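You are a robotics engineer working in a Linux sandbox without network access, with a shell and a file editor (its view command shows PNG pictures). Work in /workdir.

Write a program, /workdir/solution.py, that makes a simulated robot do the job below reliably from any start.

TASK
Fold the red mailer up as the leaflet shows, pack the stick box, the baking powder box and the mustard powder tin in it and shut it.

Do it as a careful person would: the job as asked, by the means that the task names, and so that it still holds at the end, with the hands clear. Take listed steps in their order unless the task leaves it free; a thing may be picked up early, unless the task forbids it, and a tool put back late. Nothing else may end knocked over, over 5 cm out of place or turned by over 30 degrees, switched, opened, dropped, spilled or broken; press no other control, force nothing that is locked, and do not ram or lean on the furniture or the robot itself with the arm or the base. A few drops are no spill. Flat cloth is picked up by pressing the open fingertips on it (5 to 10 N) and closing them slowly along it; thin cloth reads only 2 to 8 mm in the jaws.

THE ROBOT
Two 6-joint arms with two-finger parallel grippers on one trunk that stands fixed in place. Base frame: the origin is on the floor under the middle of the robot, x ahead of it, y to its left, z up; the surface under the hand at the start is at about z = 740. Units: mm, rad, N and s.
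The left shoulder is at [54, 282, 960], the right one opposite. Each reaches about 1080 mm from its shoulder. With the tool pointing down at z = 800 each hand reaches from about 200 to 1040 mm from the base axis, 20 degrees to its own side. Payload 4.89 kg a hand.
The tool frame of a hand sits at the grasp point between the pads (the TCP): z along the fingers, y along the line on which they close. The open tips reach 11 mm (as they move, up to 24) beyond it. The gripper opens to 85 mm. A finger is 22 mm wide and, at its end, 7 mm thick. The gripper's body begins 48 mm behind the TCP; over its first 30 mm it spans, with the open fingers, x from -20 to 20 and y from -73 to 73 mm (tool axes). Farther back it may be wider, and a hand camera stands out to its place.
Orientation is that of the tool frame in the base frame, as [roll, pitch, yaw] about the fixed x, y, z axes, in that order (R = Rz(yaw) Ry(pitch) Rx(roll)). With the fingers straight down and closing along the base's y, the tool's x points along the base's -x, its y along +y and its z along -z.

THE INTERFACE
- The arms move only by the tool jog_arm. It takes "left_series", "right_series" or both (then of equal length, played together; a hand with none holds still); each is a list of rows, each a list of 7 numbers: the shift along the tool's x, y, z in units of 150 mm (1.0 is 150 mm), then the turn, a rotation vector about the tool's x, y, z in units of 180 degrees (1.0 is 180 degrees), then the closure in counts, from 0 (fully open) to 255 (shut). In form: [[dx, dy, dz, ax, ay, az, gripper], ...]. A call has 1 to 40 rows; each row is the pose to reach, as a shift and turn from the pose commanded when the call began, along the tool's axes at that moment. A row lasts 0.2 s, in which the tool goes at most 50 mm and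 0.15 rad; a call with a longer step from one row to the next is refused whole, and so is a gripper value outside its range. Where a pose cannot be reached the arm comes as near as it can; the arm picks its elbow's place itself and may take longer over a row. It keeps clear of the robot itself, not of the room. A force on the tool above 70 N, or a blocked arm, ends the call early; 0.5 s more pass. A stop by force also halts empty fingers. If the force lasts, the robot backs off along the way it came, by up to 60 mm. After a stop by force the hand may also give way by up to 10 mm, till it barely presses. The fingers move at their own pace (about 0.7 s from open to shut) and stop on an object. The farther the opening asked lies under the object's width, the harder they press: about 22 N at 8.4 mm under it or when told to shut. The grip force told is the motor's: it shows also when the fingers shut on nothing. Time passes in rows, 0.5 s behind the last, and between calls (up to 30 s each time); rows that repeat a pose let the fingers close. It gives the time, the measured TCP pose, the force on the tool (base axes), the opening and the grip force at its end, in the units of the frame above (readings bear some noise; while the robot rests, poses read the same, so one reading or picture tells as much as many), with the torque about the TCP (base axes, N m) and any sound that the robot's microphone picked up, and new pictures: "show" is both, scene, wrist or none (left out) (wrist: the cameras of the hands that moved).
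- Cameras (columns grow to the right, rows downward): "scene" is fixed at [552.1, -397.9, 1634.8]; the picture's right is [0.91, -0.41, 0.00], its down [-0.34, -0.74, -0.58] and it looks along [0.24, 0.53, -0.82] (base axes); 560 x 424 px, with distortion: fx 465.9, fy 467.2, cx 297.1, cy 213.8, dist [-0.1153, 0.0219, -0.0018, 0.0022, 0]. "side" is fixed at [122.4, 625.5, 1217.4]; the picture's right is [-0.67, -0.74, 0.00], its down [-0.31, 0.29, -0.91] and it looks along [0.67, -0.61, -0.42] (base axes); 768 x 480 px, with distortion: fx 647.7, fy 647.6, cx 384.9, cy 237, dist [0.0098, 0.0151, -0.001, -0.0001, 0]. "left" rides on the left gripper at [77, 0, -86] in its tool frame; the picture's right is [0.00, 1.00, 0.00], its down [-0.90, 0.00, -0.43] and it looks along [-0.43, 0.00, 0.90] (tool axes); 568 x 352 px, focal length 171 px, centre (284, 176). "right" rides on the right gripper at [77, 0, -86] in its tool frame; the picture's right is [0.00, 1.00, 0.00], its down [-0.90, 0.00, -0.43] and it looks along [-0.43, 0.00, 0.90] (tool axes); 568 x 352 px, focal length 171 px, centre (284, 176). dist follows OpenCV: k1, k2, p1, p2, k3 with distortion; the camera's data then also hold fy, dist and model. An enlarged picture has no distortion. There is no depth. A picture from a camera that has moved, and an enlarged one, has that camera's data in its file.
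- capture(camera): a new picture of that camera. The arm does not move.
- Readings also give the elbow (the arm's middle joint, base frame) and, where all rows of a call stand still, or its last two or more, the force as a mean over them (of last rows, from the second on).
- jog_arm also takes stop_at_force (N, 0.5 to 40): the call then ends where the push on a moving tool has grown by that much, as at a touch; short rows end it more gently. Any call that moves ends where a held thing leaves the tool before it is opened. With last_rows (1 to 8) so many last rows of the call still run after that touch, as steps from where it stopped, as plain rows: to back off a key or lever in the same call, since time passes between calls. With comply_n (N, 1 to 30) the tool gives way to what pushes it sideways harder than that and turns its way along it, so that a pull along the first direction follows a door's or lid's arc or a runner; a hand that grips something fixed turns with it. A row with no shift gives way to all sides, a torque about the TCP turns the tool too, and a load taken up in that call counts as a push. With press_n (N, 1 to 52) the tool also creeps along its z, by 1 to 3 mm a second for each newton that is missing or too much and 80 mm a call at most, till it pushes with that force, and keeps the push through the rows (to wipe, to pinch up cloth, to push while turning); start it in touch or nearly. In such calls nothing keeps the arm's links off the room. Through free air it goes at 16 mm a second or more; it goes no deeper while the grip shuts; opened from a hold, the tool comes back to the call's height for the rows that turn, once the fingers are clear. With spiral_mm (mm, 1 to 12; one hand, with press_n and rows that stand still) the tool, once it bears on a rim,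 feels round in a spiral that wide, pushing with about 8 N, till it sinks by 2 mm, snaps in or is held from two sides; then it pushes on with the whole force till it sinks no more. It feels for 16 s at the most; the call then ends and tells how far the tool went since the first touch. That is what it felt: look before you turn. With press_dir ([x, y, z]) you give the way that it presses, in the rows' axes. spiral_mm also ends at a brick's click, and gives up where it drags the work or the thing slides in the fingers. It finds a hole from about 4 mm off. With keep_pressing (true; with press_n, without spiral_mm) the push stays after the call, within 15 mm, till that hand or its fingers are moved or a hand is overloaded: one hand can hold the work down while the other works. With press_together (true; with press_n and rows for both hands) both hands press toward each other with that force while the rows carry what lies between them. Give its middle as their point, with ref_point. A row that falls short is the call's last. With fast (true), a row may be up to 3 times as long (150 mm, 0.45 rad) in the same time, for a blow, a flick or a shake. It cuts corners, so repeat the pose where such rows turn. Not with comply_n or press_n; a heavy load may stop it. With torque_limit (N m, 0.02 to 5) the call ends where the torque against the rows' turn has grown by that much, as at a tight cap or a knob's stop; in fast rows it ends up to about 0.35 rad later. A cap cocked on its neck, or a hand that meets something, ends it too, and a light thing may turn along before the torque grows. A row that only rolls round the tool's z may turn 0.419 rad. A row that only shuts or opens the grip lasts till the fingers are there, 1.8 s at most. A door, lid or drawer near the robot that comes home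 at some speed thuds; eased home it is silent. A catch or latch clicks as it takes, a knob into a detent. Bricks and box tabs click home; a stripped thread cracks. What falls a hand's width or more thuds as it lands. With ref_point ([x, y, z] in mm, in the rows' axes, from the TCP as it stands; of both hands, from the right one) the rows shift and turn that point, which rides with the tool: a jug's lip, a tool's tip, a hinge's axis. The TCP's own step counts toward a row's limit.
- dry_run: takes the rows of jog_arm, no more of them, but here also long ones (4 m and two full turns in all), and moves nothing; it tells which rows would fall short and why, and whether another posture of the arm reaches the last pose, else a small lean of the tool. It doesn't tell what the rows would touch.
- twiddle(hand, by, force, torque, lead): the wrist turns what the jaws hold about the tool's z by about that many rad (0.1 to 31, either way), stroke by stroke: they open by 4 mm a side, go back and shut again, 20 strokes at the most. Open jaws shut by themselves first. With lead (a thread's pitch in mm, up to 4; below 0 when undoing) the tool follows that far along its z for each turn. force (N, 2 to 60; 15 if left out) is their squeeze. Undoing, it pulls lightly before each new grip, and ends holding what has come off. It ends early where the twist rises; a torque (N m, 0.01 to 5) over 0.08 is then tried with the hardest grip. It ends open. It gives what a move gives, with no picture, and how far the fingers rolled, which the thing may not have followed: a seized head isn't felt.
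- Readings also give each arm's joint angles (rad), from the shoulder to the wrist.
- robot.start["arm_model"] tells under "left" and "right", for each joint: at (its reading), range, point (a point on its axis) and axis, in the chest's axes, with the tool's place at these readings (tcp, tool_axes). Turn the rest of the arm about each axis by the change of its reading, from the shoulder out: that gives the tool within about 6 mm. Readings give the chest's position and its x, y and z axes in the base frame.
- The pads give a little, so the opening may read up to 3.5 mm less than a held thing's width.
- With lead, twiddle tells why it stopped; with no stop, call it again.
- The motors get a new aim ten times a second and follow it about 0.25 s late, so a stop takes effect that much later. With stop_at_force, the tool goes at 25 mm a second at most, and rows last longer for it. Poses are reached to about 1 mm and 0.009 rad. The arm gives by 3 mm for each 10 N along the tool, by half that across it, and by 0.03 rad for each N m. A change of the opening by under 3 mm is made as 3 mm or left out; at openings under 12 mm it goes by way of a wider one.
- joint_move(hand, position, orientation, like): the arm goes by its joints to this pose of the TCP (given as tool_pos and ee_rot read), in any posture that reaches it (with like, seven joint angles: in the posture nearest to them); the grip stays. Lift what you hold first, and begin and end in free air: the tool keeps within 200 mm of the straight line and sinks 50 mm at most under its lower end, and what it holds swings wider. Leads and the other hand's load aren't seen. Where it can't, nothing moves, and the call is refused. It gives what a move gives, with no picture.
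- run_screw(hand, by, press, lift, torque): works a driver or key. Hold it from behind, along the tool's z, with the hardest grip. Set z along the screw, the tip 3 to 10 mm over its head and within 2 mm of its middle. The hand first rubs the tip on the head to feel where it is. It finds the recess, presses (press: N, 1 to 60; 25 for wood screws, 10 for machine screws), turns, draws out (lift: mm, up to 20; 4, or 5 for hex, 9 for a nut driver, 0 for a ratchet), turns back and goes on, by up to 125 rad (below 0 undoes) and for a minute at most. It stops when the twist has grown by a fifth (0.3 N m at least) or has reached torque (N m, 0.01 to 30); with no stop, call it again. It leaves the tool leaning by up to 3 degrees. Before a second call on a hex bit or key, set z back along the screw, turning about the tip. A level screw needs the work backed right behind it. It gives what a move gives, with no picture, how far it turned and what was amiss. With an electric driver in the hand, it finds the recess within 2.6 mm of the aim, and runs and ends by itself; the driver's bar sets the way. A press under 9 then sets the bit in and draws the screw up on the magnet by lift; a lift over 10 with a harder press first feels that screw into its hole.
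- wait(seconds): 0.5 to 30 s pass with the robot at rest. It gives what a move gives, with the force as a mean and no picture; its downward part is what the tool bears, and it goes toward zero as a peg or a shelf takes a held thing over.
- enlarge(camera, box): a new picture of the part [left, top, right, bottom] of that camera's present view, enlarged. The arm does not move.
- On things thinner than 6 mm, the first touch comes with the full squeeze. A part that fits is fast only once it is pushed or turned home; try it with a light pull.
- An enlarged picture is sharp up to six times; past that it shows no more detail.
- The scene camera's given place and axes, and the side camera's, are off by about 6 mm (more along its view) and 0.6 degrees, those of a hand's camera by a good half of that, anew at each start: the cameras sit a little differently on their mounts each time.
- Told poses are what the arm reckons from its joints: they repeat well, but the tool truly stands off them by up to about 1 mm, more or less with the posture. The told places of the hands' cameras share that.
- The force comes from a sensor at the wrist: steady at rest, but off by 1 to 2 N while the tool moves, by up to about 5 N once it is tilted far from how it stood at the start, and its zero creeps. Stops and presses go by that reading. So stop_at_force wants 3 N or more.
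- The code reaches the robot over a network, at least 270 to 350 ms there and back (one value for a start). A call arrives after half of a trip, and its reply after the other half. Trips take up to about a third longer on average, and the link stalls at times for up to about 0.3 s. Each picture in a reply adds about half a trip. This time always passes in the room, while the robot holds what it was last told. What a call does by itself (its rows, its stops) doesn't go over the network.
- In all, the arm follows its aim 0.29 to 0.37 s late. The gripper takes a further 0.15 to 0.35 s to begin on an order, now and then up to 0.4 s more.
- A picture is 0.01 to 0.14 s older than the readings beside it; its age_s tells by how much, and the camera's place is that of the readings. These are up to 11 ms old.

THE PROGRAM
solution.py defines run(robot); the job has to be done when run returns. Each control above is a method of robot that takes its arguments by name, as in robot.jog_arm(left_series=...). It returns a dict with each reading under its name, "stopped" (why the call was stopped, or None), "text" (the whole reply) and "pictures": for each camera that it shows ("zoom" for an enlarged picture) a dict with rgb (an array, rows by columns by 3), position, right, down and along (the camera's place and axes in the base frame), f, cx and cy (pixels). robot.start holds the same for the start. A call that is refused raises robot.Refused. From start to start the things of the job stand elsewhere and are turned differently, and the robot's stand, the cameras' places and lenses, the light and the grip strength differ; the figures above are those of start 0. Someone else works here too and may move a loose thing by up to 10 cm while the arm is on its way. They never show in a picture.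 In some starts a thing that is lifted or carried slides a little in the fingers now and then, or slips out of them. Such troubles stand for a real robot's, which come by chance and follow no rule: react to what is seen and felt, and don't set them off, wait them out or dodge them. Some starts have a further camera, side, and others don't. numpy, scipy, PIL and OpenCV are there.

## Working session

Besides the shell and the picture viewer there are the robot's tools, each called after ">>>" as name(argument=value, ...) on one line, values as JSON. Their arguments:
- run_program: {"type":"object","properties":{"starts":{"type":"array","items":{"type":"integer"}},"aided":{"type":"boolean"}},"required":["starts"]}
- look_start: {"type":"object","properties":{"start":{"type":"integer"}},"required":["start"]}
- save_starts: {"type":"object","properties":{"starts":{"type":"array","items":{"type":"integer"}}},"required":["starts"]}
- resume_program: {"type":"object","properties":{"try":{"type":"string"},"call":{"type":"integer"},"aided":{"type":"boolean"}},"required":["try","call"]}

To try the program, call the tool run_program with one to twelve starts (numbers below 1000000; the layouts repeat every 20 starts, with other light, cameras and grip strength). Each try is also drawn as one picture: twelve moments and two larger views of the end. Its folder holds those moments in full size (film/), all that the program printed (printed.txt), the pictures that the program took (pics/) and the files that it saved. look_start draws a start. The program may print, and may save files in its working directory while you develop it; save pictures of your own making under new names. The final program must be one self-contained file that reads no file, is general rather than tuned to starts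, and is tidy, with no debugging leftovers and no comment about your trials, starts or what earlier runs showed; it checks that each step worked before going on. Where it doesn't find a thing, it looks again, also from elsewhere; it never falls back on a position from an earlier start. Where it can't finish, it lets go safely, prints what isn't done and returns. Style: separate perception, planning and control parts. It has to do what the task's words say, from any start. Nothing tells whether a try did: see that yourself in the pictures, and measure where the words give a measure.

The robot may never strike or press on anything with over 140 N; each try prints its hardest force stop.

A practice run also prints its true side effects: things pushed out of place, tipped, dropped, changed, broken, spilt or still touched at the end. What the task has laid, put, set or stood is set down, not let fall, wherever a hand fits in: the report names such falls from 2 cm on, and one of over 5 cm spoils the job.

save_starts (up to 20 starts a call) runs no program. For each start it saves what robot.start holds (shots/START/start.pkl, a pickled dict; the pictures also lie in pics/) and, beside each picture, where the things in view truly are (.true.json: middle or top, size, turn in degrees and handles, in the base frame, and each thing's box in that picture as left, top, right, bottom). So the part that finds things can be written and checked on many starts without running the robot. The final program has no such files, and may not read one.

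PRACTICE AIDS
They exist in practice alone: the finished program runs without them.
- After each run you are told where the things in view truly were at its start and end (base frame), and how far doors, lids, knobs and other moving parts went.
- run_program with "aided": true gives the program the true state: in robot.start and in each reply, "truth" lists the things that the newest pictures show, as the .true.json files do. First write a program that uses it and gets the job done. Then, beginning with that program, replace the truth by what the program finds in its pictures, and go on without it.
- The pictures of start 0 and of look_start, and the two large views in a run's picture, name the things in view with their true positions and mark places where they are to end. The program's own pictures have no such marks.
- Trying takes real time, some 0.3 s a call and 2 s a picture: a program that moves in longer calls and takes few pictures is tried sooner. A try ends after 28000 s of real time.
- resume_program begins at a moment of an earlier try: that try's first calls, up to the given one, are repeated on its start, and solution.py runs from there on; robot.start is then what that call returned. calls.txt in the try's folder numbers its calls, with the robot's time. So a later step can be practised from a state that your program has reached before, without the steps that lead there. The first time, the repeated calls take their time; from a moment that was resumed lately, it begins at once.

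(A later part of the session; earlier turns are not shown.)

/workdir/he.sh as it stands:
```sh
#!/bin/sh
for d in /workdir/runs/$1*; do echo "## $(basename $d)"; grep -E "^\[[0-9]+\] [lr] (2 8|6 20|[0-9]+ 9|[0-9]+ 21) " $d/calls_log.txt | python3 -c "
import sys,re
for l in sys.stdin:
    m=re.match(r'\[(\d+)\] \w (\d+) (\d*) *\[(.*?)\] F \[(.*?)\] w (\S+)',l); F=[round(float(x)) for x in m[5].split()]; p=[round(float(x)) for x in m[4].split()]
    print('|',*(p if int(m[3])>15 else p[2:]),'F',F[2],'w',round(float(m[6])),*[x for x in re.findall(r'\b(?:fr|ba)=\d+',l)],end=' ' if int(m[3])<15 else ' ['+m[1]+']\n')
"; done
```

```bash
cd /workdir; grep -nE "=====|crease|fold_side|pry" runs/064_start8/log.txt | cut -d: -f2 | tr '\n' ' ' | cut -c1-900; echo; awk -F'[][]' '$2>=152 && $2<=186' runs/064_start8/calls_log.txt | sed -E 's/\.0,/,/g; s/  +/ /g; s/ (li|wR)=[0-9]+//g; s/ w [0-9.]+//' | cut -c1-150; ./he.sh 064; for s in 2 6 7 8 9 10; do grep -E "pinch inner" -B1 runs/064_start$s/log.txt | sed -n 4p | grep -oE "(fe|be)L=[0-9/]+" | tr '\n' ' '; echo; done
```

```text
[0] ===== find the mailer and the things [42] ===== clear the way [53] ===== draw the blank to the middle [60] > pry right front 1 1 [84] ===== raise the front and back wall [90] > pry right ('wing', 1) 1 1 [124] > crease 1 130 15 [131] > crease 1 70 [138] ===== turn in the ears [138] > crease 1 130 [143] > crease 1 130 [158] > crease -1 130 [163] > crease -1 130 [170] ===== fold the side walls [170] > fold_side 1 [178] > pry right ('inner', 1) 1 [234] > fold_side -1 [239] > pry left ('inner', 1) -1 [254] TROUBLE fold_side stopped in row 10 (left hand) [262] ===== fold the side walls [262] > fold_side 1 [262] > fold_side -1 [275] TROUBLE fold_side the outer wall doesn't stay up [281] ===== fold the side walls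 [281] > fold_side 1 [281] > fold_side -1 [289] TROUBLE fold_side the fingers missed the inner wall [297] ===== fold the side walls [297] > fold_side 1 [297] > fold_side -1 [310] TRO

[152] r 2 [210.8 -0.1 28.9] F [ 1.7 -0.1 -1. ] [604, 0, 742.0] -88.0 0 feR=85 beR=83 feL=-4 beL=-8
[153] r 8 30 [211. -0. 24.] F [ 2. -6.8 29.3] [604, 0, 742.0] -88.0 0 feR=85 beR=83 feL=-4 beL=-8
[154] r 5 30 [211. -0.1 24. ] F [ 2.6 -3.5 30.2] [604, 0, 742.0] -88.0 0 feR=85 beR=83 feL=-4 beL=-8
[155] l 2 [-209. -0.6 43.1] F [ 0. -1.8 0.4] [604, 0, 742.0] -88.0 0 feR=85 beR=83 feL=-4 beL=-8
[156] l 2 [-234.2 -0.5 97.1] F [-0. -0.9 0.2] [604, 0, 742.0] -88.0 0 feR=85 beR=83 feL=-4 beL=-8
[157] l 10 [-166.7 12.7 251.6] F [-0.8 -1.5 0.8] [604, 0, 742.0] -88.0 0 fr=69 ba=64 feR=85 beR=83
[159] l 10 [-237.4 -90.3 73.9] F [ 0.4 -1.5 2.4] [604, 0, 742.0] -88.0 0 feR=85 beR=83 feL=-4 beL=-8
[160] l 7 [-147.2 -89.8 24.3] F [-0.3 -2.2 1.8] [604, 0, 742.0] -88.0 0 fr=69 feR=85 beR=83 feL=-4
[161] l 24 [-77.6 -36. 34.6] F [-1.1 -0.4 1.4] [604, 0, 742.0] -88.0 0 fr=69 ba=64 feR=85 beR=83 feL=162 beL=-8
[162] l 10 [-133.3 -27. 35.5] F [ 0.5 -2. 2. ] [604, 0, 742.0] -88.0 0 fr=69 feR=85 beR=83 feL=85 beL=-8
[163] l 4 [-232.4 -25.3 120.4] F [ 0.5 -2.5 0.8] [604, 0, 742.0] -88.0 0 feR=85 beR=83 feL=85
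[164] l 10 [-237.2 90.3 74.3] F [ 0.5 -2.6 1.8] [604, 0, 742.0] -88.0 0 feR=85 beR=83 beL=-8
[165] l 7 [-147.2 90.4 24.4] F [-1. -2.1 1.4] [604, 0, 742.0] -88.0 0 feR=85 beR=83 feL=85 beL=-5
[166] l 24 [-76.8 34.1 35. ] F [-0.6 -2.9 1.7] [604, 0, 742.0] -88.0 0 ba=66 feR=85 beR=83 feL=85 beL=159
[167] l 10 [-134.1 26.6 35.7] F [ 1.5 -2.2 1.2] [604, 0, 742.0] -88.0 0 feR=85 beR=83 feL=85 beL=84
[168] l 4 [-232.8 22.5 119.8] F [ 0.3 -2.3 1.2] [604, 0, 742.0] -88.0 0 feR=85 beR=83 beL=84
[169] l 10 [-167. 12.6 252.1] F [-0. -1. 0.9] [604, 0, 742.0] -88.0 0 fr=69 ba=66 feR=85 beR=83 beL=84
[171] l 10 [-52. -15.9 146.8] F [-0.5 -0.8 0.7] [604, 0, 742.0] -88.0 0 fr=69 feR=85 beR=83 feL=85 beL=84
[172] l 3 [-24.1 -2.7 31.4] F [-0.2 -1.4 0.1] [604, 0, 742.0] -88.0 0 fr=69 ba=66 feR=85 beR=83 feL=85 beL=84
[173] l 8 40 [-23.5 -2.8 28. ] F [ -2.4 -11. 39. ] [604, 0, 741.0] -88.0 0 fr=69 ba=66 feR=85 beR=83 feL=85 beL=84
[174] l 5 40 [-23.5 -2.9 28. ] F [-2.5 -5.9 39.9] [604, 0, 741.0] -88.0 0 fr=69 ba=66 feR=85 beR=83 feL=85 beL=84
[175] r 2 [210.4 -2.6 42. ] F [ 2.4 1.2 -1.5] [604, 0, 741.0] -88.0 0 fr=69 ba=66 feR=85 beR=83 feL=85 beL=84
[176] r 2 [235.5 -2.7 96.6] F [ 2. 0.1 -0.1] [604, 0, 741.0] -88.0 0 fr=69 ba=66 feR=85 beR=83 feL=85 beL=84
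[177] r 10 [163.8 0.7 252.4] F [ 2.1 0.4 -0.4] [604, 0, 741.0] -88.0 0 fr=69 ba=66 feR=85 beR=83 feL=85 beL=84
[179] r 18 [252.9 -10.7 84.4] F [0.7 0.4 0.3] [604, 0, 741.0] -88.0 0 fr=69 ba=66 feR=85 beR=83 feL=85 beL=84
[180] r 2 [253.3 -9.6 29.8] F [ 1.3 -0.3 -0.7] [604, -1, 741.0] -88.0 0 fr=69 ba=66 feR=85 beR=83 feL=85 beL=84
[181] r 11 [252.6 -9.5 23.3] F [ 2.3 -1.1 0.7] [604, -1, 741.0] -88.0 0 fr=69 ba=66 feR=85 beR=83 feL=85 beL=84
[182] r 4 6 [250.8 -10. 23.3] F [ 1.8 -1. 0.8] [604, -1, 741.0] -88.0 0 fr=69 ba=66 feR=85 beR=83 feL=85 beL=84
[183] r 4 13 [247.5 -9.7 23.5] F [11.3 -0.4 0.5] [604, -1, 741.0] -88.0 0 fr=69 ba=66 feR=85 beR=83 feL=85 beL=84
[184] r 30 13 [228. -9.8 72.3] F [7.3 0.1 2.7] [604, 0, 741.0] -88.0 0 fr=69 ba=66 feR=85 beR=83 tR=16 iR=30 feL=85 beL=84
[185] r 6 [253. -10.4 75.9] F [ 0.4 -0.4 0. ] [605, 0, 741.0] -88.0 0 fr=69 ba=66 feR=85 beR=83 iR=9 feL=85 beL=84
[186] r 39 [133.8 -27.9 61.7] F [ 2.3 0.4 -0.2] [604, -1, 741.0] -88.0 0 fr=69 ba=66 feR=85 beR=83 oR=5 tR=14 iR=132 feL=85 beL=83
## 064_start10
| 83 F 2 w 70 | 81 F 7 w 58 | 80 F 6 w 41 | 80 F 8 w 31 | -102 1 73 F 12 w 33 [225]
## 064_start2
| 83 F 3 w 71 | 82 F 8 w 54 | 81 F 7 w 42 | 80 F 8 w 30 | -102 2 74 F 14 w 32 [228]
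## 064_start6
| 82 F 2 w 69 | 79 F 7 w 58 | 80 F 9 w 43 | 80 F 11 w 31 | 101 2 76 F 14 w 33 [224]
## 064_start7
| 78 F 7 w 72 | 77 F 7 w 59 | 78 F 9 w 46 | 78 F 10 w 31 | 102 2 72 F 14 w 34 [225]
| 79 F 7 w 54 | 79 F 8 w 47 | 80 F 8 w 38 | 80 F 7 w 29 | 102 2 76 F 17 w 31 [241]
## 064_start8
| 82 F 2 w 70 | 80 F 7 w 52 | 79 F 10 w 41 | 80 F 11 w 30 | -102 1 77 F 15 w 31 [216]
## 064_start9
| 84 F 2 w 68 | 82 F 6 w 56 | 81 F 6 w 42 | 80 F 8 w 30 | -101 2 75 F 13 w 34 [226]
feL=85 beL=83 
feL=90/90 beL=90/90 
feL=90/90 beL=90/90 
feL=81 beL=84 
feL=82 beL=83 
feL=81 beL=84 
```

```bash
cd /workdir && ls && wc -l src/*
```

```text
am.py
build.py
d1.py
d2.py
dev.py
dry.py
ed.py
exp.py
geo.py
he.sh
kin.py
lay.py
lg.sh
lib0.py
lib1.py
mk.sh
model0.py
peek.py
pics
pr.sh
rect.py
runs
shots
sm.sh
solution.py
src
src_v1
start0
summ.py
t1.py
t10.py
t2.py
t3.py
t4.py
t5.py
t6.py
t7.py
t8.py
t9.py
view.py
x.py
  103 src/a_geometry.py
  173 src/b_mailer.py
   96 src/c_arm.py
  296 src/d_perception.py
  373 src/e_planning.py
  380 src/f_control.py
  432 src/g_job.py
 1853 total
```

```bash
cd /workdir && cat src/g_job.py
```

```text
# ======================================================================================
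# The job
# ======================================================================================
# Each step goes by the measured state, skips what is done and raises Trouble where it didn't work, so it can be run again.

def require(condition, complaint):
    if not condition:
        raise Trouble(complaint)


def find_everything(bench):
    views = bench.survey()
    for offset in (-70, 70, None):
        bench.table = Table(views, TABLE_LEVEL)
        cover, bench.mailer = bench.table.find_blank()
        if cover > 0.5:
            break
        require(offset, "the mailer isn't to be found")
        views = bench.survey(offset)
    bench.table.find_leaflet(bench.mailer)
    for hand in bench.arms:
        bench.calibrate(hand)
    for view in views:
        view.correct(bench.errors[view.hand])
    for thing in THINGS:
        bench.search(thing, views)


def park(bench, thing, span):
    """Carry a thing, low over the table, to a spot outside a span."""
    def plan(hand):
        return plan_parking(bench.arms[hand], bench.table, bench.mailer, bench.others(thing), thing, bench.things[thing], span)

    hand, grip = bench.pick(thing, lambda hand: plan(hand)[0])
    _, spot, put = plan(hand)
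    bench.carry(hand, grip.width, *bench.hands.route(hand, shifted(put, 12 * EZ, 0), grip.p[2] + 24))
    bench.lower(hand, put)
    bench.things[thing] = spot
    bench.release(hand)


def clear_the_way(bench):
    span = working_span(bench.mailer, working_frame(bench.table), bench.table)
    for thing in sorted(THINGS, key=lambda thing: -abs(bench.things[thing].origin[1])):
        if intrusion(thing, bench.things[thing], span) > 8:
            park(bench, thing, span)


def pry(bench, hand, flap, side, camera=1):
    """Raise a flat flap by friction on its cut edge and crease it over, while the other hand holds the card down."""
    hands = bench.hands
    up, clear, over, off = ([bench.placed(pose, side) for pose in way] for way in prying(flap, camera))
    inward = bench.mailer.frame.R @ (PANELS[flap.name].outward * (-side, -1, 0))
    start = shifted(up[0], -5 * inward)
    bench.travel(hand, shifted(start, 60 * EZ))
    if bench.angle(flap.name, side) < 14:
        hands.move(hand, shifted(start, 6 * EZ))
        hands.move(hand, shifted(start, -5 * EZ), step=1, stop_at_force=4)
        for newtons in (*range(6, flap.push - 3, 8), flap.push):
            hands.press(hand, newtons, inward)
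            require((hands.aim[hand].p - start.p) @ inward < 35, "the fingers found no hold on the card's edge")
        edge = hands.aim[hand]
        hands.move(hand, *[shifted(edge, pose.p - up[0].p) for pose in up[1:]],
                   press_n=flap.push, press_dir=list(map(float, inward @ edge.R)))
        hands.move(hand, *clear, step=6)
    hands.move(hand, *over, step=6)
    hands.move(hand, *off, step=15)
    bench.expect(flap_angles(flap, flap.rest), side)
    bench.look(hand, [sided(flap.name, side)])
    require(raised(bench, flap, side), "a flap didn't come up")


def raised(bench, flap, side):
    return sum(bench.angle(name, side) for name in flap_angles(flap, 0)) > flap.rest - 17


def raise_a_flap(bench, flaps):
    """See that one of these flaps stands up from the blank, wherever that lies; returns the flap and its side."""
    for flap, side in flaps:
        if raised(bench, flap, side):
            return flap, side
    flap, side, hand, camera, R = plan_prying(bench.arms, bench.table, bench.mailer.frame, flaps)
    bench.rest(hand)
    planned_at = bench.mailer.frame
    bench.hold_down(other(hand), flap, bench.placed(standing(flap.anchor, R, 5), side), flap.press)
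    bench.look(hand)
    require(apart(planned_at, bench.mailer.frame) < 15, "the blank has moved")
    pry(bench, hand, flap, side, camera)
    return flap, side


def place_the_blank(bench):
    """Draw the blank by a raised flap to where both arms can fold it."""
    goal = working_frame(bench.table)
    for _ in range(5):
        if apart(bench.mailer.frame, goal) < 20:
            return
        flap, side = raise_a_flap(bench, list(product((FRONT_FLAP, WING_FLAP), (1, -1))))
        hand, camera, frames = plan_drag(bench.arms, bench.table, bench.mailer, goal, flap, side)
        bench.release(hand)
        bench.rest(other(hand))
        bench.look(hand, [sided(flap.name, side)])
        require(apart(frames[0], bench.mailer.frame) < 30, "the blank has moved")
        way = [mirrored(pose, side) for pose in handle_grip(flap, camera)]
        bench.travel(hand, bench.placed(way[0]))
        bench.hands.move(hand, *map(bench.placed, way[1:]), step=15)
        bench.pinch(hand, "raised flap", 1, 9)
        eased = shifted(way[-1], EZ * np.clip(0.3 * bench.hands.force(hand)[2], 0, 4), 0)
        bench.hands.move(hand, *[frame.pose(eased) for frame in frames], step=12, turn=0.06)
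        bench.mailer = Mailer(frames[-1], bench.mailer.angles)
        bench.hands.move(hand, *map(bench.placed, way[::-1]), step=10)
        bench.look(hand, [sided(flap.name, side)], 25)
    raise Trouble("the blank doesn't come to its place")


def hold_side(bench, side):
    """Hold the blank down by the flat side panel opposite the hand that works."""
    pose = bench.placed(standing((-200, 0), leaning(25, 180, FRONT), 5), side)
    if bench.hold_down(HANDS[-side], "side panel", pose, 30):
        bench.look(HANDS[side])


def crease(bench, side, pushing, angles, entry, back, step=8):
    """Get behind a flap by way of the entry offsets, push it from the first angle to the second, and let it return to the third."""
    first, most, last = angles
    bench.reach(side, shifted(pushing(first), entry[0]))
    bench.work(side, [shifted(pushing(first), entry[1]), pushing(first)], step=20)
    bench.work(side, map(pushing, np.linspace(first, most, 24)), step=step)
    bench.work(side, map(pushing, np.linspace(most, last, 10)), step=2 * step)
    bench.draw_back(HANDS[side], back)


def lift_the_lid(bench, side):
    """Crease the back wall's fold by lifting the lid by its raised wing."""
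    hand = HANDS[side]
    bench.hold_down(other(hand), "base", bench.placed(standing((-30, -10), leaning(35, 180, FRONT), 5), side), 30)
    bench.look(hand, [sided(WING, side)])
    back, wing = bench.angle("back"), bench.angle(WING, side)
    bench.reach(side, wing_grip(back, wing, 85, 40))
    bench.work(side, [wing_grip(back, wing, 27, 40), wing_grip(back, wing)], step=20)
    bench.pinch(hand, "wing", 1, 6)
    bench.work(side, [wing_grip(angle, wing) for angle in np.linspace(back, 70, 16)], step=10)
    bench.work(side, [wing_grip(angle, wing) for angle in np.linspace(70, 35, 6)], step=20)
    bench.draw_back(hand, 60, 40)
    bench.expect({"back": 32})
    bench.look(hand, ["back", sided(WING, side)])
    require(bench.angle("back") > 22, "the lid didn't come up")


def raise_the_walls(bench):
    raise_a_flap(bench, [(FRONT_FLAP, 1), (FRONT_FLAP, -1)])
    side = 1 if bench.angle("back") > 22 else raise_a_flap(bench, [(WING_FLAP, 1), (WING_FLAP, -1)])[1]
    if bench.angle("back") <= 22:
        lift_the_lid(bench, side)
    if bench.angle("back") < 66:
        hold_side(bench, side)
        crease(bench, side, pushing_back_wall, (20, 165, 65), (vec(110, 0, 20), vec(90, 0, 0)), 130, 15)
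        bench.expect({"back": 77})
        bench.look(HANDS[side], ["back", "front", sided(WING, side)])
        require(bench.angle("back") >= 66, "the back wall doesn't stay up")
    if bench.angle("front") < 68:
        hold_side(bench, side)
        crease(bench, side, pushing_front_wall, (bench.angle("front") - 20, 160, 65), (vec(0, -40, 30), vec(0, -25, 5)), 70)
        bench.expect({"front": 78})
        bench.look(HANDS[side], ["front", "back"])
        require(bench.angle("front") >= 68, "the front wall doesn't stay up")


def turn_in_the_ears(bench):
    for side in (1, -1):
        ears = [ear for ear in (FRONT_EAR, BACK_EAR) if bench.angle(ear, side) < 72]
        if ears:
            hold_side(bench, side)
            for ear in ears:
                crease(bench, side, partial(pushing_ear, ear), (-25, 168, 70), (vec(90, 0, 50), vec(45, 0, 5)), 130)
                bench.expect({ear: 85}, side)
            bench.look(HANDS[side], ["front", "back"] + [sided(ear, side) for ear in ears])
            require(all(bench.angle(ear, side) >= 72 for ear in ears), "an ear doesn't stay in")


def hold_ears(bench, side):
    """Press on the ears of a side, which sets the front and back wall upright for the other side's inner wall."""
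    hand, hands = HANDS[side], bench.hands
    for _ in range(3):
        bench.look(hand, ["front", "back"])
        poses = [on_ears(*walls) for walls in np.linspace((bench.angle("front"), bench.angle("back")), (90, 90), 5)]
        bench.reach(side, shifted(poses[0], 45 * EZ))
        bench.holds[hand] = Hold("ears", None, 60, 60)
        bench.work(side, [shifted(poses[0], 14 * EZ)])
        bench.work(side, [shifted(poses[0], -16 * EZ)], step=3, stop_at_force=4)
        for a, b in zip(poses, poses[1:]):
            hands.press(hand, 8, rows=3)
            hands.press(hand, 8, rows=2, width=b.width, by=(bench.placed(b, side).p - bench.placed(a, side).p) * (1, 1, 0))
        hands.press(hand, 20, rows=6, keep_pressing=True)
        if abs(hands.aim[hand].p[2] - bench.placed(poses[-1], side).p[2] + 3) < 6:
            return
    raise Trouble("the fingers find no hold on the ears")


def locked(bench, side):
    return abs(bench.angle(OUTER, side) - 90) < 12 and abs(sum(bench.angle(name, side) for name in (OUTER, TOP, INNER)) - 270) < 25


def flatten_wing(bench, side):
    """Bend a wing back out of the way of the hand that folds the side wall under it."""
    pushing, wing = partial(flattening_wing, bench.angle("back") + bench.angle("lid") - 90), bench.angle(WING, side)
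    crease(bench, side, pushing, (wing + 20, -50, 20), (vec(0, -20, 60), vec(0, -10, 25)), 70, 12)
    bench.expect({WING: 0}, side)
    bench.look(HANDS[side], ["back", "lid", sided(WING, side)])
    require(bench.angle(WING, side) < 30, "a wing stays in the way")


def fold_side(bench, side):
    """Raise the outer wall, roll the inner wall over the ears and press its tabs into the slots."""
    if locked(bench, side):
        return
    hand, hands, creases = HANDS[side], bench.hands, [sided(name, side) for name in (OUTER, INNER)]
    if locked(bench, -side):
        bench.hold_wall(-side, standing((EAR_X, -5), leaning(30, -90, FRONT), 35, 10))
    else:
        inside = standing(INNER_FLAP.anchor, leaning(15, 205, heading(220)), 5)
        bench.hold_down(other(hand), "inside", bench.placed(inside, side), INNER_FLAP.press, 120)
    bench.look(hand, ["front", "back", sided(WING, side)])
    if bench.angle(WING, side) > (22 if locked(bench, -side) else 65):
        flatten_wing(bench, side)
    if bench.angle(OUTER, side) < 28:
        if not raised(bench, INNER_FLAP, side):
            pry(bench, hand, INNER_FLAP, side)
        bench.reach(side, inner_wall_grip(0, 75, 110, 40))
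        bench.work(side, [inner_wall_grip(0, 75, width=40)], step=20)
        bench.pinch(hand, "inner wall", 1, 6)
        bench.work(side, [inner_wall_grip(outer, 75 + outer / 4) for outer in (*range(11, 89, 11), 75, 60, 50)], step=20)
        bench.draw_back(hand, 45, 50)
        bench.expect(side_angles(38, 87, 6), side)
        bench.look(hand, creases)
        require(bench.angle(OUTER, side) >= 28, "the outer wall doesn't stay up")
    start = rolling(45, 138)
    bench.reach(side, shifted(start, vec(70, 0, 15)))
    bench.work(side, [shifted(start, 45 * EX), start], step=12)
    bench.holds[hand] = Hold("rolled wall", 55, 80, 0)
    bench.work(side, [rolling(*row) for row in stages([(45, 138), (70, 158), (90, 180), (90, 200), (90, 215)], 4)], step=12)
    bench.expect({**side_angles(90, 213, 7), FRONT_EAR: 90, BACK_EAR: 90}, side)
    if not locked(bench, -side):
        hold_ears(bench, -side)
    bench.work(side, [rolling(*row) for row in stages([(90, 215), (90, 235), (90, 250), (90, 260)], 4)], step=12)
    bench.work(side, [locking(28, hands.aim[hand].width)])
    bench.pinch(hand, "doubled wall", 6, 14)
    hands.set_opening(hand, 15)
    bench.work(side, [locking(13, 15)], step=5)
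    clicks = hands.clicks
    for _ in range(3):
        hands.press(hand, 12)
        hands.press(hand, 12, width=0)
        hands.press(hand, 50, rows=6)
        hands.press(hand, 50, rows=9, width=16)
        if hands.clicks >= clicks + 2:
            break
    hands.move(hand, shifted(hands.aim[hand], 10 * EZ))
    hands.sync(hand)
    bench.release(hand)
    if not locked(bench, -side):
        bench.release(other(hand))
    sprung = bench.mailer.folded({sided(name, side): angle for name, angle in side_angles(57, 174, 40).items()})
    bench.expect(WALLS_UP, side)
    bench.look(hand, ["front", "back", sided(WING, side), *creases], 12, sprung if hands.clicks < clicks + 2 else None)
    require(locked(bench, side), "the side wall's tabs didn't go home")


def fold_the_sides(bench):
    for side in sorted((1, -1), key=lambda side: -bench.angle(WING, side)):
        fold_side(bench, side)


def fold_wings_and_tuck(bench):
    for side in (-1, 1):
        if bench.angle(WING, side) < 80:
            bench.release(HANDS[side])
            bench.hold_wall(-side, wall_grip(30))
            bench.look(HANDS[side], [sided(WING, side), "lid"])
            pushing, first = partial(pushing_wing, bench.angle("lid")), bench.angle(WING, side) - 18
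            crease(bench, side, pushing, (first, 182, 80), np.outer((-50, -25), pushing(first).R[:, 2]), 60, 12)
            bench.expect({WING: 91}, side)
            bench.look(HANDS[side], [sided(WING, side), "lid"])
            require(bench.angle(WING, side) >= 80, "a wing doesn't stay in")
    if bench.angle("tuck") < 30 or bench.angle("lid") > -26:
        bench.release("right")
        if bench.hold_wall(-1, wall_grip(30)):
            bench.look("right", ["lid", "tuck"])
        now = bench.angle("lid"), bench.angle("tuck")
        bench.reach(1, tuck_grip(*now, 115, 50))
        bench.work(1, [tuck_grip(*now, width=50)], step=20)
        bench.pinch("right", "tuck flap", 1, 6)
        bench.work(1, [tuck_grip(*row) for row in stages([now, (-72, 88), (-36, 44)], 10)], step=12)
        bench.draw_back("right", 60, 50)
        bench.expect({"lid": -35, "tuck": 44})
        bench.look("right", ["lid", "tuck"])
        require(bench.angle("tuck") >= 30 and bench.angle("lid") <= -26, "the lid doesn't stay back")


def look_inside(bench, hand, thing):
    """Measure the box from above; returns the place in its frame where a thing lies in it, or None."""
    bench.rest(other(hand))
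    for pose in OVERHEAD:
        bench.travel(hand, bench.placed(pose))
        view = bench.view(hand, around(bench.mailer.frame.point([(0, 0, 0), (0, 0, 70)]), 125))
        if not bench.locate(view):
            bench.look(hand, wander=25)
        frame = bench.mailer.frame
        for overlap, at in find_thing(view, thing, TABLE_LEVEL + CARD):
            if overlap > 0.72 and over_the_base(frame, at):
                bench.things[thing] = at
                return Frame(frame.local(at.origin), at.yaw - frame.yaw)
    return None


def put_in(bench, packing):
    thing, hands = packing.thing, bench.hands

    def plan(hand):
        grip = plan_packing_grip(bench.arms[hand], bench.table, bench.mailer, bench.others(thing), packing, bench.things[thing])
        require(grip, f"the {thing.name} can't be gripped where it lies")
        return grip

    hand, grip = bench.pick(thing, plan)
    put = standing(packing.spot, packing.R, CARD + 8, grip.width)
    beside = shifted(put, vec(200 * bench.arms[hand].inward, -35, 22), 0)
    bench.carry(hand, grip.width, *hands.route(hand, bench.placed(beside), grip.p[2] + 24))
    bench.look(other(hand))
    bench.rest(other(hand))
    way = shifted(beside, 63 * EZ), shifted(put, vec(0, -70, 85)), shifted(put, 85 * EZ)
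    bench.carry(hand, grip.width, *map(bench.placed, way))
    if bench.lower(hand, bench.placed(put)) > 12:
        bench.carry(hand, grip.width, *map(bench.placed, way[::-1]))
        bench.carry(hand, grip.width, *hands.route(hand, shifted(grip, 20 * EZ, 0)))
        raise Trouble(f"the {thing.name} doesn't go into the box")
    hands.set_opening(hand, grip.width + 5)
    del bench.holds[hand]
    hands.move(hand, bench.placed(shifted(put, 95 * EZ, grip.width + 5)), step=15)
    return hand


def pack(bench, packing):
    """Put a thing in and push it to its place, clear of the next one's spot."""
    thing, push = packing.thing, packing.push
    hand = bench.hand_for(thing) if thing in bench.things else "right"
    outside = thing in bench.things and not over_the_base(bench.mailer.frame, bench.things[thing], 70)
    at = None if outside else look_inside(bench, hand, thing)
    if at is None:
        hand = put_in(bench, packing)
        at = look_inside(bench, hand, thing)
    for _ in range(3):
        if at is None or not push or at.origin @ push.way > push.goal - 5:
            break
        start = max(push.start, at.origin @ push.way - push.gap - 6)
        bench.travel(hand, bench.placed(pushing_thing(push, at.origin, start, 105)))
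        poses = [pushing_thing(push, at.origin, along) for along in (start, push.goal - push.gap, push.goal - push.gap - 4)]
        bench.hands.move(hand, bench.placed(shifted(poses[0], 16 * EZ)), step=15)
        require(not bench.hands.move(hand, bench.placed(poses[0]), step=6, stop_at_force=5), "the fingers don't fit in")
        bench.hands.move(hand, *map(bench.placed, poses[1:]), step=8)
        bench.hands.move(hand, bench.placed(shifted(poses[-1], 100 * EZ)), step=20)
        at = look_inside(bench, hand, thing)
    require(at, f"the {thing.name} isn't to be seen in the box")
    require(fits_in(thing, at), f"the {thing.name} lies in the lid's way")


def pack_the_things(bench):
    for packing in PACKINGS:
        pack(bench, packing)


def shut_the_lid(bench):
    if bench.angle("lid") > 84:
        return
    hands = bench.hands
    bench.hold_wall(-1, wall_grip(30))
    bench.look("right", ["lid", "tuck"])
    lid, tuck = bench.angle("lid"), bench.angle("tuck")
    keys = [(lid, tuck, 50)] + [key for key in ((-16, 44, 50), (0, 52, 52), (12, 68, 50)) if key[0] > lid and key[1] >= tuck - 5]
    start = lowering_lid(*keys[0])
    bench.reach(1, shifted(start, vec(0, 15, 30)))
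    bench.work(1, [shifted(start, 15 * EY), start], step=15)
    bench.work(1, [lowering_lid(*row) for row in stages(keys + [(14, 85, 48), (14, 100, 46), (14, 114, 44)], 5)], step=10)
    bench.rest("left")
    bench.work(1, [lowering_lid(*row) for row in stages([(14, 114, 44), (30, 114, 40), (45, 114, 38), (55, 114, 36), (66, 114, 34)], 5)], step=10)
    bench.work(1, [tucking(*row) for row in stages([(66, 114, 34, 34), (73, 106, 27, 36), (79, 98, 17, 40)], 5)], step=10)
    bench.work(1, [pressing_lid(*row) for row in stages([(79, 46), (82, 85)], 9) + [(85, 85), (88, 85), (90, 85)]], step=6)
    hands.press("right", 10, rows=5)
    hands.move("right", shifted(hands.aim["right"], 40 * EZ), step=8)
    hands.sync("right")
    hands.move("right", shifted(hands.aim["right"], bench.mailer.frame.R @ vec(0, -100, 120)))
    bench.expect({"lid": 90, "tuck": 88})
    bench.look("right", ["lid", "tuck"], 15)
    require(bench.angle("lid") > 84, "the lid doesn't stay shut")


def recover(bench):
    """Let go of everything and measure the mailer afresh."""
    for hand in bench.arms:
        bench.let_go(hand)
    if bench.mailer is not None:
        bench.rest("left")
        bench.look("right", [name for name in HINGES if name not in (TOP, sided(TOP, -1))], 25)


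STEPS = (("find the mailer and the things", find_everything), ("clear the way", clear_the_way),
         ("draw the blank to the middle", place_the_blank), ("raise the front and back wall", raise_the_walls),
         ("turn in the ears", turn_in_the_ears), ("fold the side walls", fold_the_sides),
         ("fold the wings and the tuck flap", fold_wings_and_tuck), ("pack the things", pack_the_things),
         ("shut the lid", shut_the_lid))


def run(robot):
    bench = Bench(robot)
    for index, (name, step) in enumerate(STEPS):
        for tries_left in (3, 2, 1, 0):
            try:
                step(bench)
                break
            except (Trouble, robot.Refused) as trouble:
                print(f"{name}: {trouble}")
                try:
                    recover(bench)
                except (Trouble, robot.Refused) as trouble:
                    print(f"{name}: {trouble}")
                if not tries_left:
                    print("Not done:", "; ".join(name for name, _ in STEPS[index:]))
                    return
    for hand in bench.arms:
        bench.rest(hand)
    print("The mailer is folded, packed and shut.")
```

```bash
cd /workdir && cat src/a_geometry.py src/b_mailer.py src/c_arm.py
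```

```text
"""Fold the red mailer, pack the three things into it and shut it.

Parts: geometry, models (mailer, things, arms), perception, planning, control, and the job itself.
Lengths are in mm and forces in N; hinge and lean angles are in degrees.
"""
from collections import namedtuple
from functools import partial
from itertools import product

import cv2
import numpy as np
from scipy.spatial.transform import Rotation


class Trouble(Exception):
    """A step didn't work."""


# ======================================================================================
# Geometry
# ======================================================================================

Pose = namedtuple("Pose", "p R width", defaults=[None])  # TCP, tool axes, opening (None: as it is)
EX, EY, EZ = np.eye(3)
FRONT = -EY


def vec(*values):
    return np.array(values, float)


def unit(v):
    return np.asarray(v, float) / np.linalg.norm(v)


def rot(vector):
    return Rotation.from_rotvec(vector).as_matrix()


def rotvec(R):
    return Rotation.from_matrix(R).as_rotvec()


def wrap(angle):
    return (angle + np.pi) % (2 * np.pi) - np.pi


def heading(degrees):
    return vec(np.cos(np.radians(degrees)), np.sin(np.radians(degrees)), 0)


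def axes(z, x):
    """Tool axes with the fingers along z and the camera as nearly towards x as can be."""
    z = unit(z)
    x = unit(x - z * np.dot(x, z))
    return np.c_[x, np.cross(z, x), z]


def leaning(lean, towards, camera):
    """Tool axes for fingers that point down while the wrist leans towards a heading."""
    return axes(-np.sin(np.radians(lean)) * heading(towards) - np.cos(np.radians(lean)) * EZ, camera)


def shifted(pose, by, width=None):
    return Pose(pose.p + by, pose.R, pose.width if width is None else width)


def withdrawn(pose, by, width=None):
    return shifted(pose, -by * pose.R[:, 2], width)


def mirrored(pose, side):
    """A pose planned for the mailer's right side (+1), as it is needed on the given side."""
    flip = vec(side, 1, 1)
    return Pose(pose.p * flip, flip[:, None] * pose.R * vec(1, side, 1), pose.width)


def stages(keys, parts):
    """Rows that lead through the given key rows, each leg cut into so many parts."""
    keys = np.array(keys, float)
    return [a + (b - a) * k / parts for a, b in zip(keys, keys[1:]) for k in range(1, parts + 1)]


class Frame:
    """An upright frame on the table."""

    def __init__(self, origin, yaw):
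        self.origin, self.yaw = np.array(origin, float), float(wrap(yaw))
        self.R = rot(EZ * yaw)

    def point(self, p):
        return self.origin + np.asarray(p, float) @ self.R.T

    def local(self, p):
        return (np.asarray(p, float) - self.origin) @ self.R

    def pose(self, pose):
        return Pose(self.point(pose.p), self.R @ pose.R, pose.width)

    def local_pose(self, pose):
        return Pose(self.local(pose.p), self.R.T @ pose.R, pose.width)


# ======================================================================================
# Model of the mailer and of the things
# ======================================================================================
# The mailer's frame lies on the table under the middle of its base: Y to the lid, X to the right.
# Points of a panel are given where they lie on the flat blank.

TABLE_LEVEL, CARD = 740.0, 3.0
WALL_Y, FRONT_END, LID_Y, TUCK_Y = 56.5, -123.5, 123.5, 233.0
EAR_X, WING_X, WING_END = 95.0, 87.0, 145.5
OUTER_X, TOP_X, INNER_X, INNER_END = 98.3, 165.3, 172.1, 237.3
PACKING_SPACE = (-85, -52, -5), (85, 60, 32)  # what lies between these corners is clear of the wings and the tuck flap

Panel = namedtuple("Panel", "parent hinge outward pieces")  # pieces: convex outlines


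def both_halves(*half):
    return list(half) + [(-x, y) for x, y in reversed(half)]


def strip(x0, x1, y0, y1):
    return [(x0, y0), (x1, y0), (x1, y1), (x0, y1)]


def build_panels():
    ear = [(EAR_X, 60), (144, 60), (147.5, 63.5), (147.5, 106), (122, 120), (EAR_X, 121.5)]
    wing = [(WING_X, 126), (104, 130.5), (118, 140), (133, 156), (WING_END, 173), (WING_END, 207), (WING_X, 227)]
    front_half = [(10, FRONT_END), (EAR_X, FRONT_END), (EAR_X, -WALL_Y), (10, -WALL_Y)]
    panels = {
        "base": Panel(None, None, None, [strip(-89.8, 89.8, -WALL_Y, WALL_Y)]),
        "front": Panel("base", (0, -WALL_Y), -EY, [front_half, [(-x, y) for x, y in front_half], strip(-10, 10, -114, -WALL_Y)]),
        "back": Panel("base", (0, WALL_Y), EY, [strip(-EAR_X, EAR_X, WALL_Y, LID_Y)]),
        "lid": Panel("back", (0, LID_Y), EY, [strip(-WING_X, WING_X, LID_Y, TUCK_Y)]),
        "tuck": Panel("lid", (0, TUCK_Y), EY, [both_halves((83, TUCK_Y), (83, 274), (80, 284), (73, 291.5), (62, 295))])}
    for side in (1, -1):
        def add(name, parent, x, outline):
            panels[name, side] = Panel(parent, (side * x, 0), side * EX, [[(side * u, v) for u, v in outline]])
        add("wing", "lid", WING_X, wing)
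        add("front ear", "front", EAR_X, [(x, -y) for x, y in ear])
        add("back ear", "back", EAR_X, ear)
        add("outer", "base", OUTER_X, strip(OUTER_X, TOP_X, -58, 58))
        add("top", ("outer", side), TOP_X, strip(TOP_X, INNER_X, -54, 54))
        add("inner", ("top", side), INNER_X, [(INNER_X, -54), (INNER_END, -51), (INNER_END, 51), (INNER_X, 54)])
        panels["base"].pieces.extend(strip(side * 89.8, side * OUTER_X, *span) for span in ((-WALL_Y, -42), (-19, 19), (42, WALL_Y)))
        panels["base"].pieces.append(strip(side * 94.3, side * OUTER_X, -42, 42))
    return panels


PANELS = build_panels()
HINGES = list(PANELS)[1:]


def placements(angles):
    """For each panel the turn and shift that take its points from the flat blank to the folded one."""
    placed = {"base": (np.eye(3), np.zeros(3))}
    for name in HINGES:
        panel = PANELS[name]
        R, t = placed[panel.parent]
        hinge, a = vec(*panel.hinge, CARD / 2), np.radians(angles.get(name, 0))
        tilt = np.outer(EZ, panel.outward) - np.outer(panel.outward, EZ)
        fold = np.eye(3) + np.sin(a) * tilt + (1 - np.cos(a)) * tilt @ tilt
        placed[name] = R @ fold, R @ (hinge - fold @ hinge) + t
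    return placed


def on_panel(name, angles, *point):
    R, t = placements(angles)[name]
    return R @ point + t


def panel_axes(name, angles):
    return placements(angles)[name][0]


class Solid:
    """The card as convex slabs, with points along their edges."""

    def __init__(self, spacing=5.0, sides=16):
        self.outlines, owners, planes, cuts, marks = [], [], [], [], []
        for index, (name, panel) in enumerate(PANELS.items()):
            folds = [p for key, p in PANELS.items() if p.parent and name in (key, p.parent)]
            for piece in panel.pieces:
                corners = np.c_[piece, np.zeros(len(piece))]
                faces, cut = [(0, 0, 1, CARD), (0, 0, -1, 0)], [False, False]
                for a, b in zip(corners, np.roll(corners, -1, 0)):
                    normal = unit(np.cross(b - a, EZ))
                    normal *= np.sign(normal @ (a - corners.mean(0)))
                    faces.append((*normal, normal @ a))
                    cut.append(not any(np.abs((np.array([a, b]) - (*f.hinge, 0)) @ f.outward).max() < 0.1 for f in folds))
                    count = max(1, int(np.linalg.norm(b - a) / spacing))
                    marks += [(index, *(a + (b - a) * (k + 0.5) / count + z * EZ), *unit(b - a)) for k in range(count) for z in (0, CARD)]
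                planes.append(faces + faces[:1] * (sides - len(faces)))
                cuts.append(cut + cut[:1] * (sides - len(cut)))
                owners.append(index)
                self.outlines.append(corners + CARD / 2 * EZ)
        self.owners, self.planes, self.cuts = np.array(owners), np.array(planes), np.array(cuts)
        marks = np.array(marks)
        self.mark_owners, self.marks, self.tangents = marks[:, 0].astype(int), marks[:, 1:4], marks[:, 4:]
        self.corners = np.vstack(self.outlines)
        self.corner_owners = np.repeat(self.owners, [len(outline) for outline in self.outlines])
        self.splits = np.cumsum([len(outline) for outline in self.outlines])[:-1]


SOLID = Solid()


class Mailer:
    """Where the mailer lies and how far each crease is folded."""

    def __init__(self, frame, angles=()):
        self.frame, self.angles = frame, {**dict.fromkeys(HINGES, 0.0), **dict(angles)}
        placed = placements(self.angles).values()
        self.turns = frame.R @ np.array([R for R, _ in placed])
        self.shifts = frame.point([t for _, t in placed])

    @classmethod
    def from_values(cls, values):
        return cls(Frame(values[:3], np.radians(values[3])), zip(HINGES, values[4:]))

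    def values(self):
        return vec(*self.frame.origin, np.degrees(self.frame.yaw), *self.angles.values())

    def folded(self, angles):
        return Mailer(self.frame, {**self.angles, **angles})

    def place(self, owners, points):
        return np.einsum("nij,nj->ni", self.turns[owners], points) + self.shifts[owners]

    def corners(self):
        return self.place(SOLID.corner_owners, SOLID.corners)

    def distance(self, points):
        """How far these points are from the card, at least."""
        local = np.einsum("pji,pnj->pni", self.turns[SOLID.owners], points - self.shifts[SOLID.owners, None])
        return (local @ SOLID.planes[..., :3].transpose(0, 2, 1) - SOLID.planes[:, None, :, 3]).max(2).min(0)

    def cast(self, origin, rays):
        """For each ray how far along it meets the card, and whether it meets a red face there rather than a cut edge."""
        depth, red = np.full(len(rays), np.inf), np.zeros(len(rays), bool)
        for owner, planes, cuts in zip(SOLID.owners, SOLID.planes, SOLID.cuts):
            normals = planes[:, :3] @ self.turns[owner].T
            slope = rays @ normals.T + 1e-12
            t = (planes[:, 3] - normals @ (origin - self.shifts[owner])) / slope
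            entries = np.where(slope < 0, t, -np.inf)
            entry = entries.max(1)
            hit = (entry > 0) & (entry < np.where(slope > 0, t, np.inf).min(1)) & (entry < depth)
            depth[hit], red[hit] = entry[hit], ~cuts[entries[hit].argmax(1)]
        return depth, red


Thing = namedtuple("Thing", "name length width hues saturation")
THING_HEIGHT = 18.0
STICK_BOX = Thing("stick box", 120, 36, (205, 240), 0.2)
POWDER_BOX = Thing("baking powder box", 75, 48, (105, 160), 0.16)
TIN = Thing("mustard powder tin", 51, 51, (36, 66), 0.28)
THINGS = STICK_BOX, POWDER_BOX, TIN


def thing_outline(thing):
    if thing is TIN:
        return np.array([heading(a) * thing.width / 2 for a in range(0, 360, 15)])
    return np.c_[strip(-thing.length / 2, thing.length / 2, -thing.width / 2, thing.width / 2), np.zeros(4)]


def thing_corners(thing, frame):
    outline = thing_outline(thing)
    return frame.point(np.r_[outline, outline + THING_HEIGHT * EZ])


def thing_distance(thing, frame, points):
    outside = np.abs(frame.local(points) - THING_HEIGHT / 2 * EZ) - vec(thing.length, thing.width, THING_HEIGHT) / 2
    return np.linalg.norm(np.maximum(outside, 0), axis=-1)


# ======================================================================================
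# Model of the arms and grippers
# ======================================================================================

HANDS = {1: "right", -1: "left"}  # by the side of the mailer that each works on, with the lid away from the robot
MAX_OPENING = 85.0
CAMERA_PLACE = vec(77, 0, -86)  # in the tool frame
CAMERA_AXES = np.array([EY, unit([-0.9, 0, -0.43]), unit([-0.43, 0, 0.9])])  # its right, down and along
BEAM_EDGE = 170, 800  # x and z of the upper front edge of the beam that the arms stand on
BODY_BALLS = [(0, 38, -55, 28), (0, -38, -55, 28), (0, 0, -80, 40), (80, 0, -97, 34), (-45, 0, -152, 28)]


def other(hand):
    return "left" if hand == "right" else "right"


def tip_reach(width):
    """How far the fingertips stand beyond the TCP at this opening."""
    return np.sqrt(57.5 ** 2 - (width / 2 - 5.5) ** 2) - 33


def tip_corners(width):
    """The corners of both fingertips, from the middle between them, in tool axes."""
    return np.array([(x, side * (width / 2 + y), z) for x in (-11, 11) for side in (1, -1)
                     for y, z in ((0, 0), (4.5, 0), (7, -6))])


def gripper_balls(pose):
    """Balls (x, y, z, radius) that cover the fingers, the gripper's body and its camera."""
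    width = pose.width or 0
    fingers = [(0, side * (width / 2 + y), tip_reach(width) - z, radius) for side in (1, -1) for y, z, radius in ((2, 9, 12), (9, 36, 17))]
    balls = np.array(fingers + BODY_BALLS, float)
    return np.c_[pose.p + balls[:, :3] @ pose.R.T, balls[:, 3]]


class Arm:
    """A six-joint arm with three parallel joints, with the elbow up."""

    def __init__(self, model, chest):
        point = np.array(model["point"]) + chest
        self.foot = point[0]
        self.inward = -np.sign(self.foot[1])
        across = unit(model["axis"][1]) * self.inward
        self.offsets = (point[[1, 3, 5]] - self.foot) @ across
        flat = point - np.outer((point - self.foot) @ across, across)
        self.upper, self.fore = np.linalg.norm(flat[3] - flat[1]), np.linalg.norm(flat[4] - flat[3])
        self.wrist = np.linalg.norm(point[6] - point[5] - unit(model["axis"][6]) * ((point[6] - point[5]) @ unit(model["axis"][6])))
        self.hand = (np.array(model["tcp"]) + chest - point[5]) @ unit(model["tool_axes"][2])
        self.max_spin = model["range"][6][1]

    def wrist_axes(self, p, z):
        """The wrist's centre, the parallel joints' axis and the fifth joint's axis."""
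        centre = p - self.hand * z
        d = centre - self.foot
        swing = np.arctan2(d[1], d[0]) - self.inward * np.arcsin(min(1, self.offsets[2] / np.hypot(d[0], d[1])))
        across = vec(-np.sin(swing), np.cos(swing), 0)
        return centre, across, unit(np.cross(z, across))

    def spin(self, pose):
        """The angle of the last joint."""
        fifth = self.wrist_axes(pose.p, pose.R[:, 2])[2]
        return np.arctan2(fifth @ pose.R[:, 1], -fifth @ pose.R[:, 0])

    def with_spin(self, p, z, spin):
        return axes(z, -self.wrist_axes(p, z)[2]) @ rot(EZ * spin)

    def margin(self, pose):
        """Roughly by how many mm the pose lies inside what the arm can do; below zero it can't."""
        centre, across, fifth = self.wrist_axes(pose.p, pose.R[:, 2])
        joint = centre - self.wrist * fifth
        span = np.linalg.norm(joint - self.foot - self.inward * self.offsets[2] * across)
        wrist = np.array([centre, joint, joint + self.inward * (self.offsets[1] - self.offsets[2]) * across])
        to_beam = np.linalg.norm(np.maximum(wrist[:, ::2] - BEAM_EDGE, 0), axis=1).min() - 62
        to_shoulder = np.linalg.norm((wrist - self.foot)[:, :2], axis=1).min() - 170
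        return min(self.upper + self.fore - 8 - span, span - 200, to_beam, to_shoulder,
                   300 * (self.max_spin - 0.1 - abs(self.spin(pose))), 300 * (0.95 - abs(across @ pose.R[:, 2])))

    def balls(self, pose):
        """Balls that cover the arm and its gripper."""
        centre, across, fifth = self.wrist_axes(pose.p, pose.R[:, 2])
        shoulder, forearm, wrist = (self.inward * offset * across for offset in self.offsets)
        reach = centre - self.wrist * fifth - wrist - self.foot
        span = np.linalg.norm(reach)
        along = (span ** 2 + self.upper ** 2 - self.fore ** 2) / (2 * span)
        elbow = self.foot + (along * reach + np.sqrt(max(self.upper ** 2 - along ** 2, 0)) * np.cross(reach, across)) / span
        links = [(self.foot + shoulder, elbow + shoulder, 60), (elbow + forearm, self.foot + reach + forearm, 46),
                 (self.foot + reach + forearm, self.foot + reach + wrist, 46),
                 (self.foot + reach + wrist - 15 * fifth, centre, 44), (centre - 15 * pose.R[:, 2], pose.p - 110 * pose.R[:, 2], 42)]
        arm = [np.c_[np.linspace(a, b, 8), np.full(8, radius)] for a, b, radius in links]
        return np.vstack(arm + [gripper_balls(pose)])


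def gap(balls, others):
    return (np.linalg.norm(balls[:, None, :3] - others[:, :3], axis=-1) - balls[:, None, 3] - others[:, 3]).min()
```

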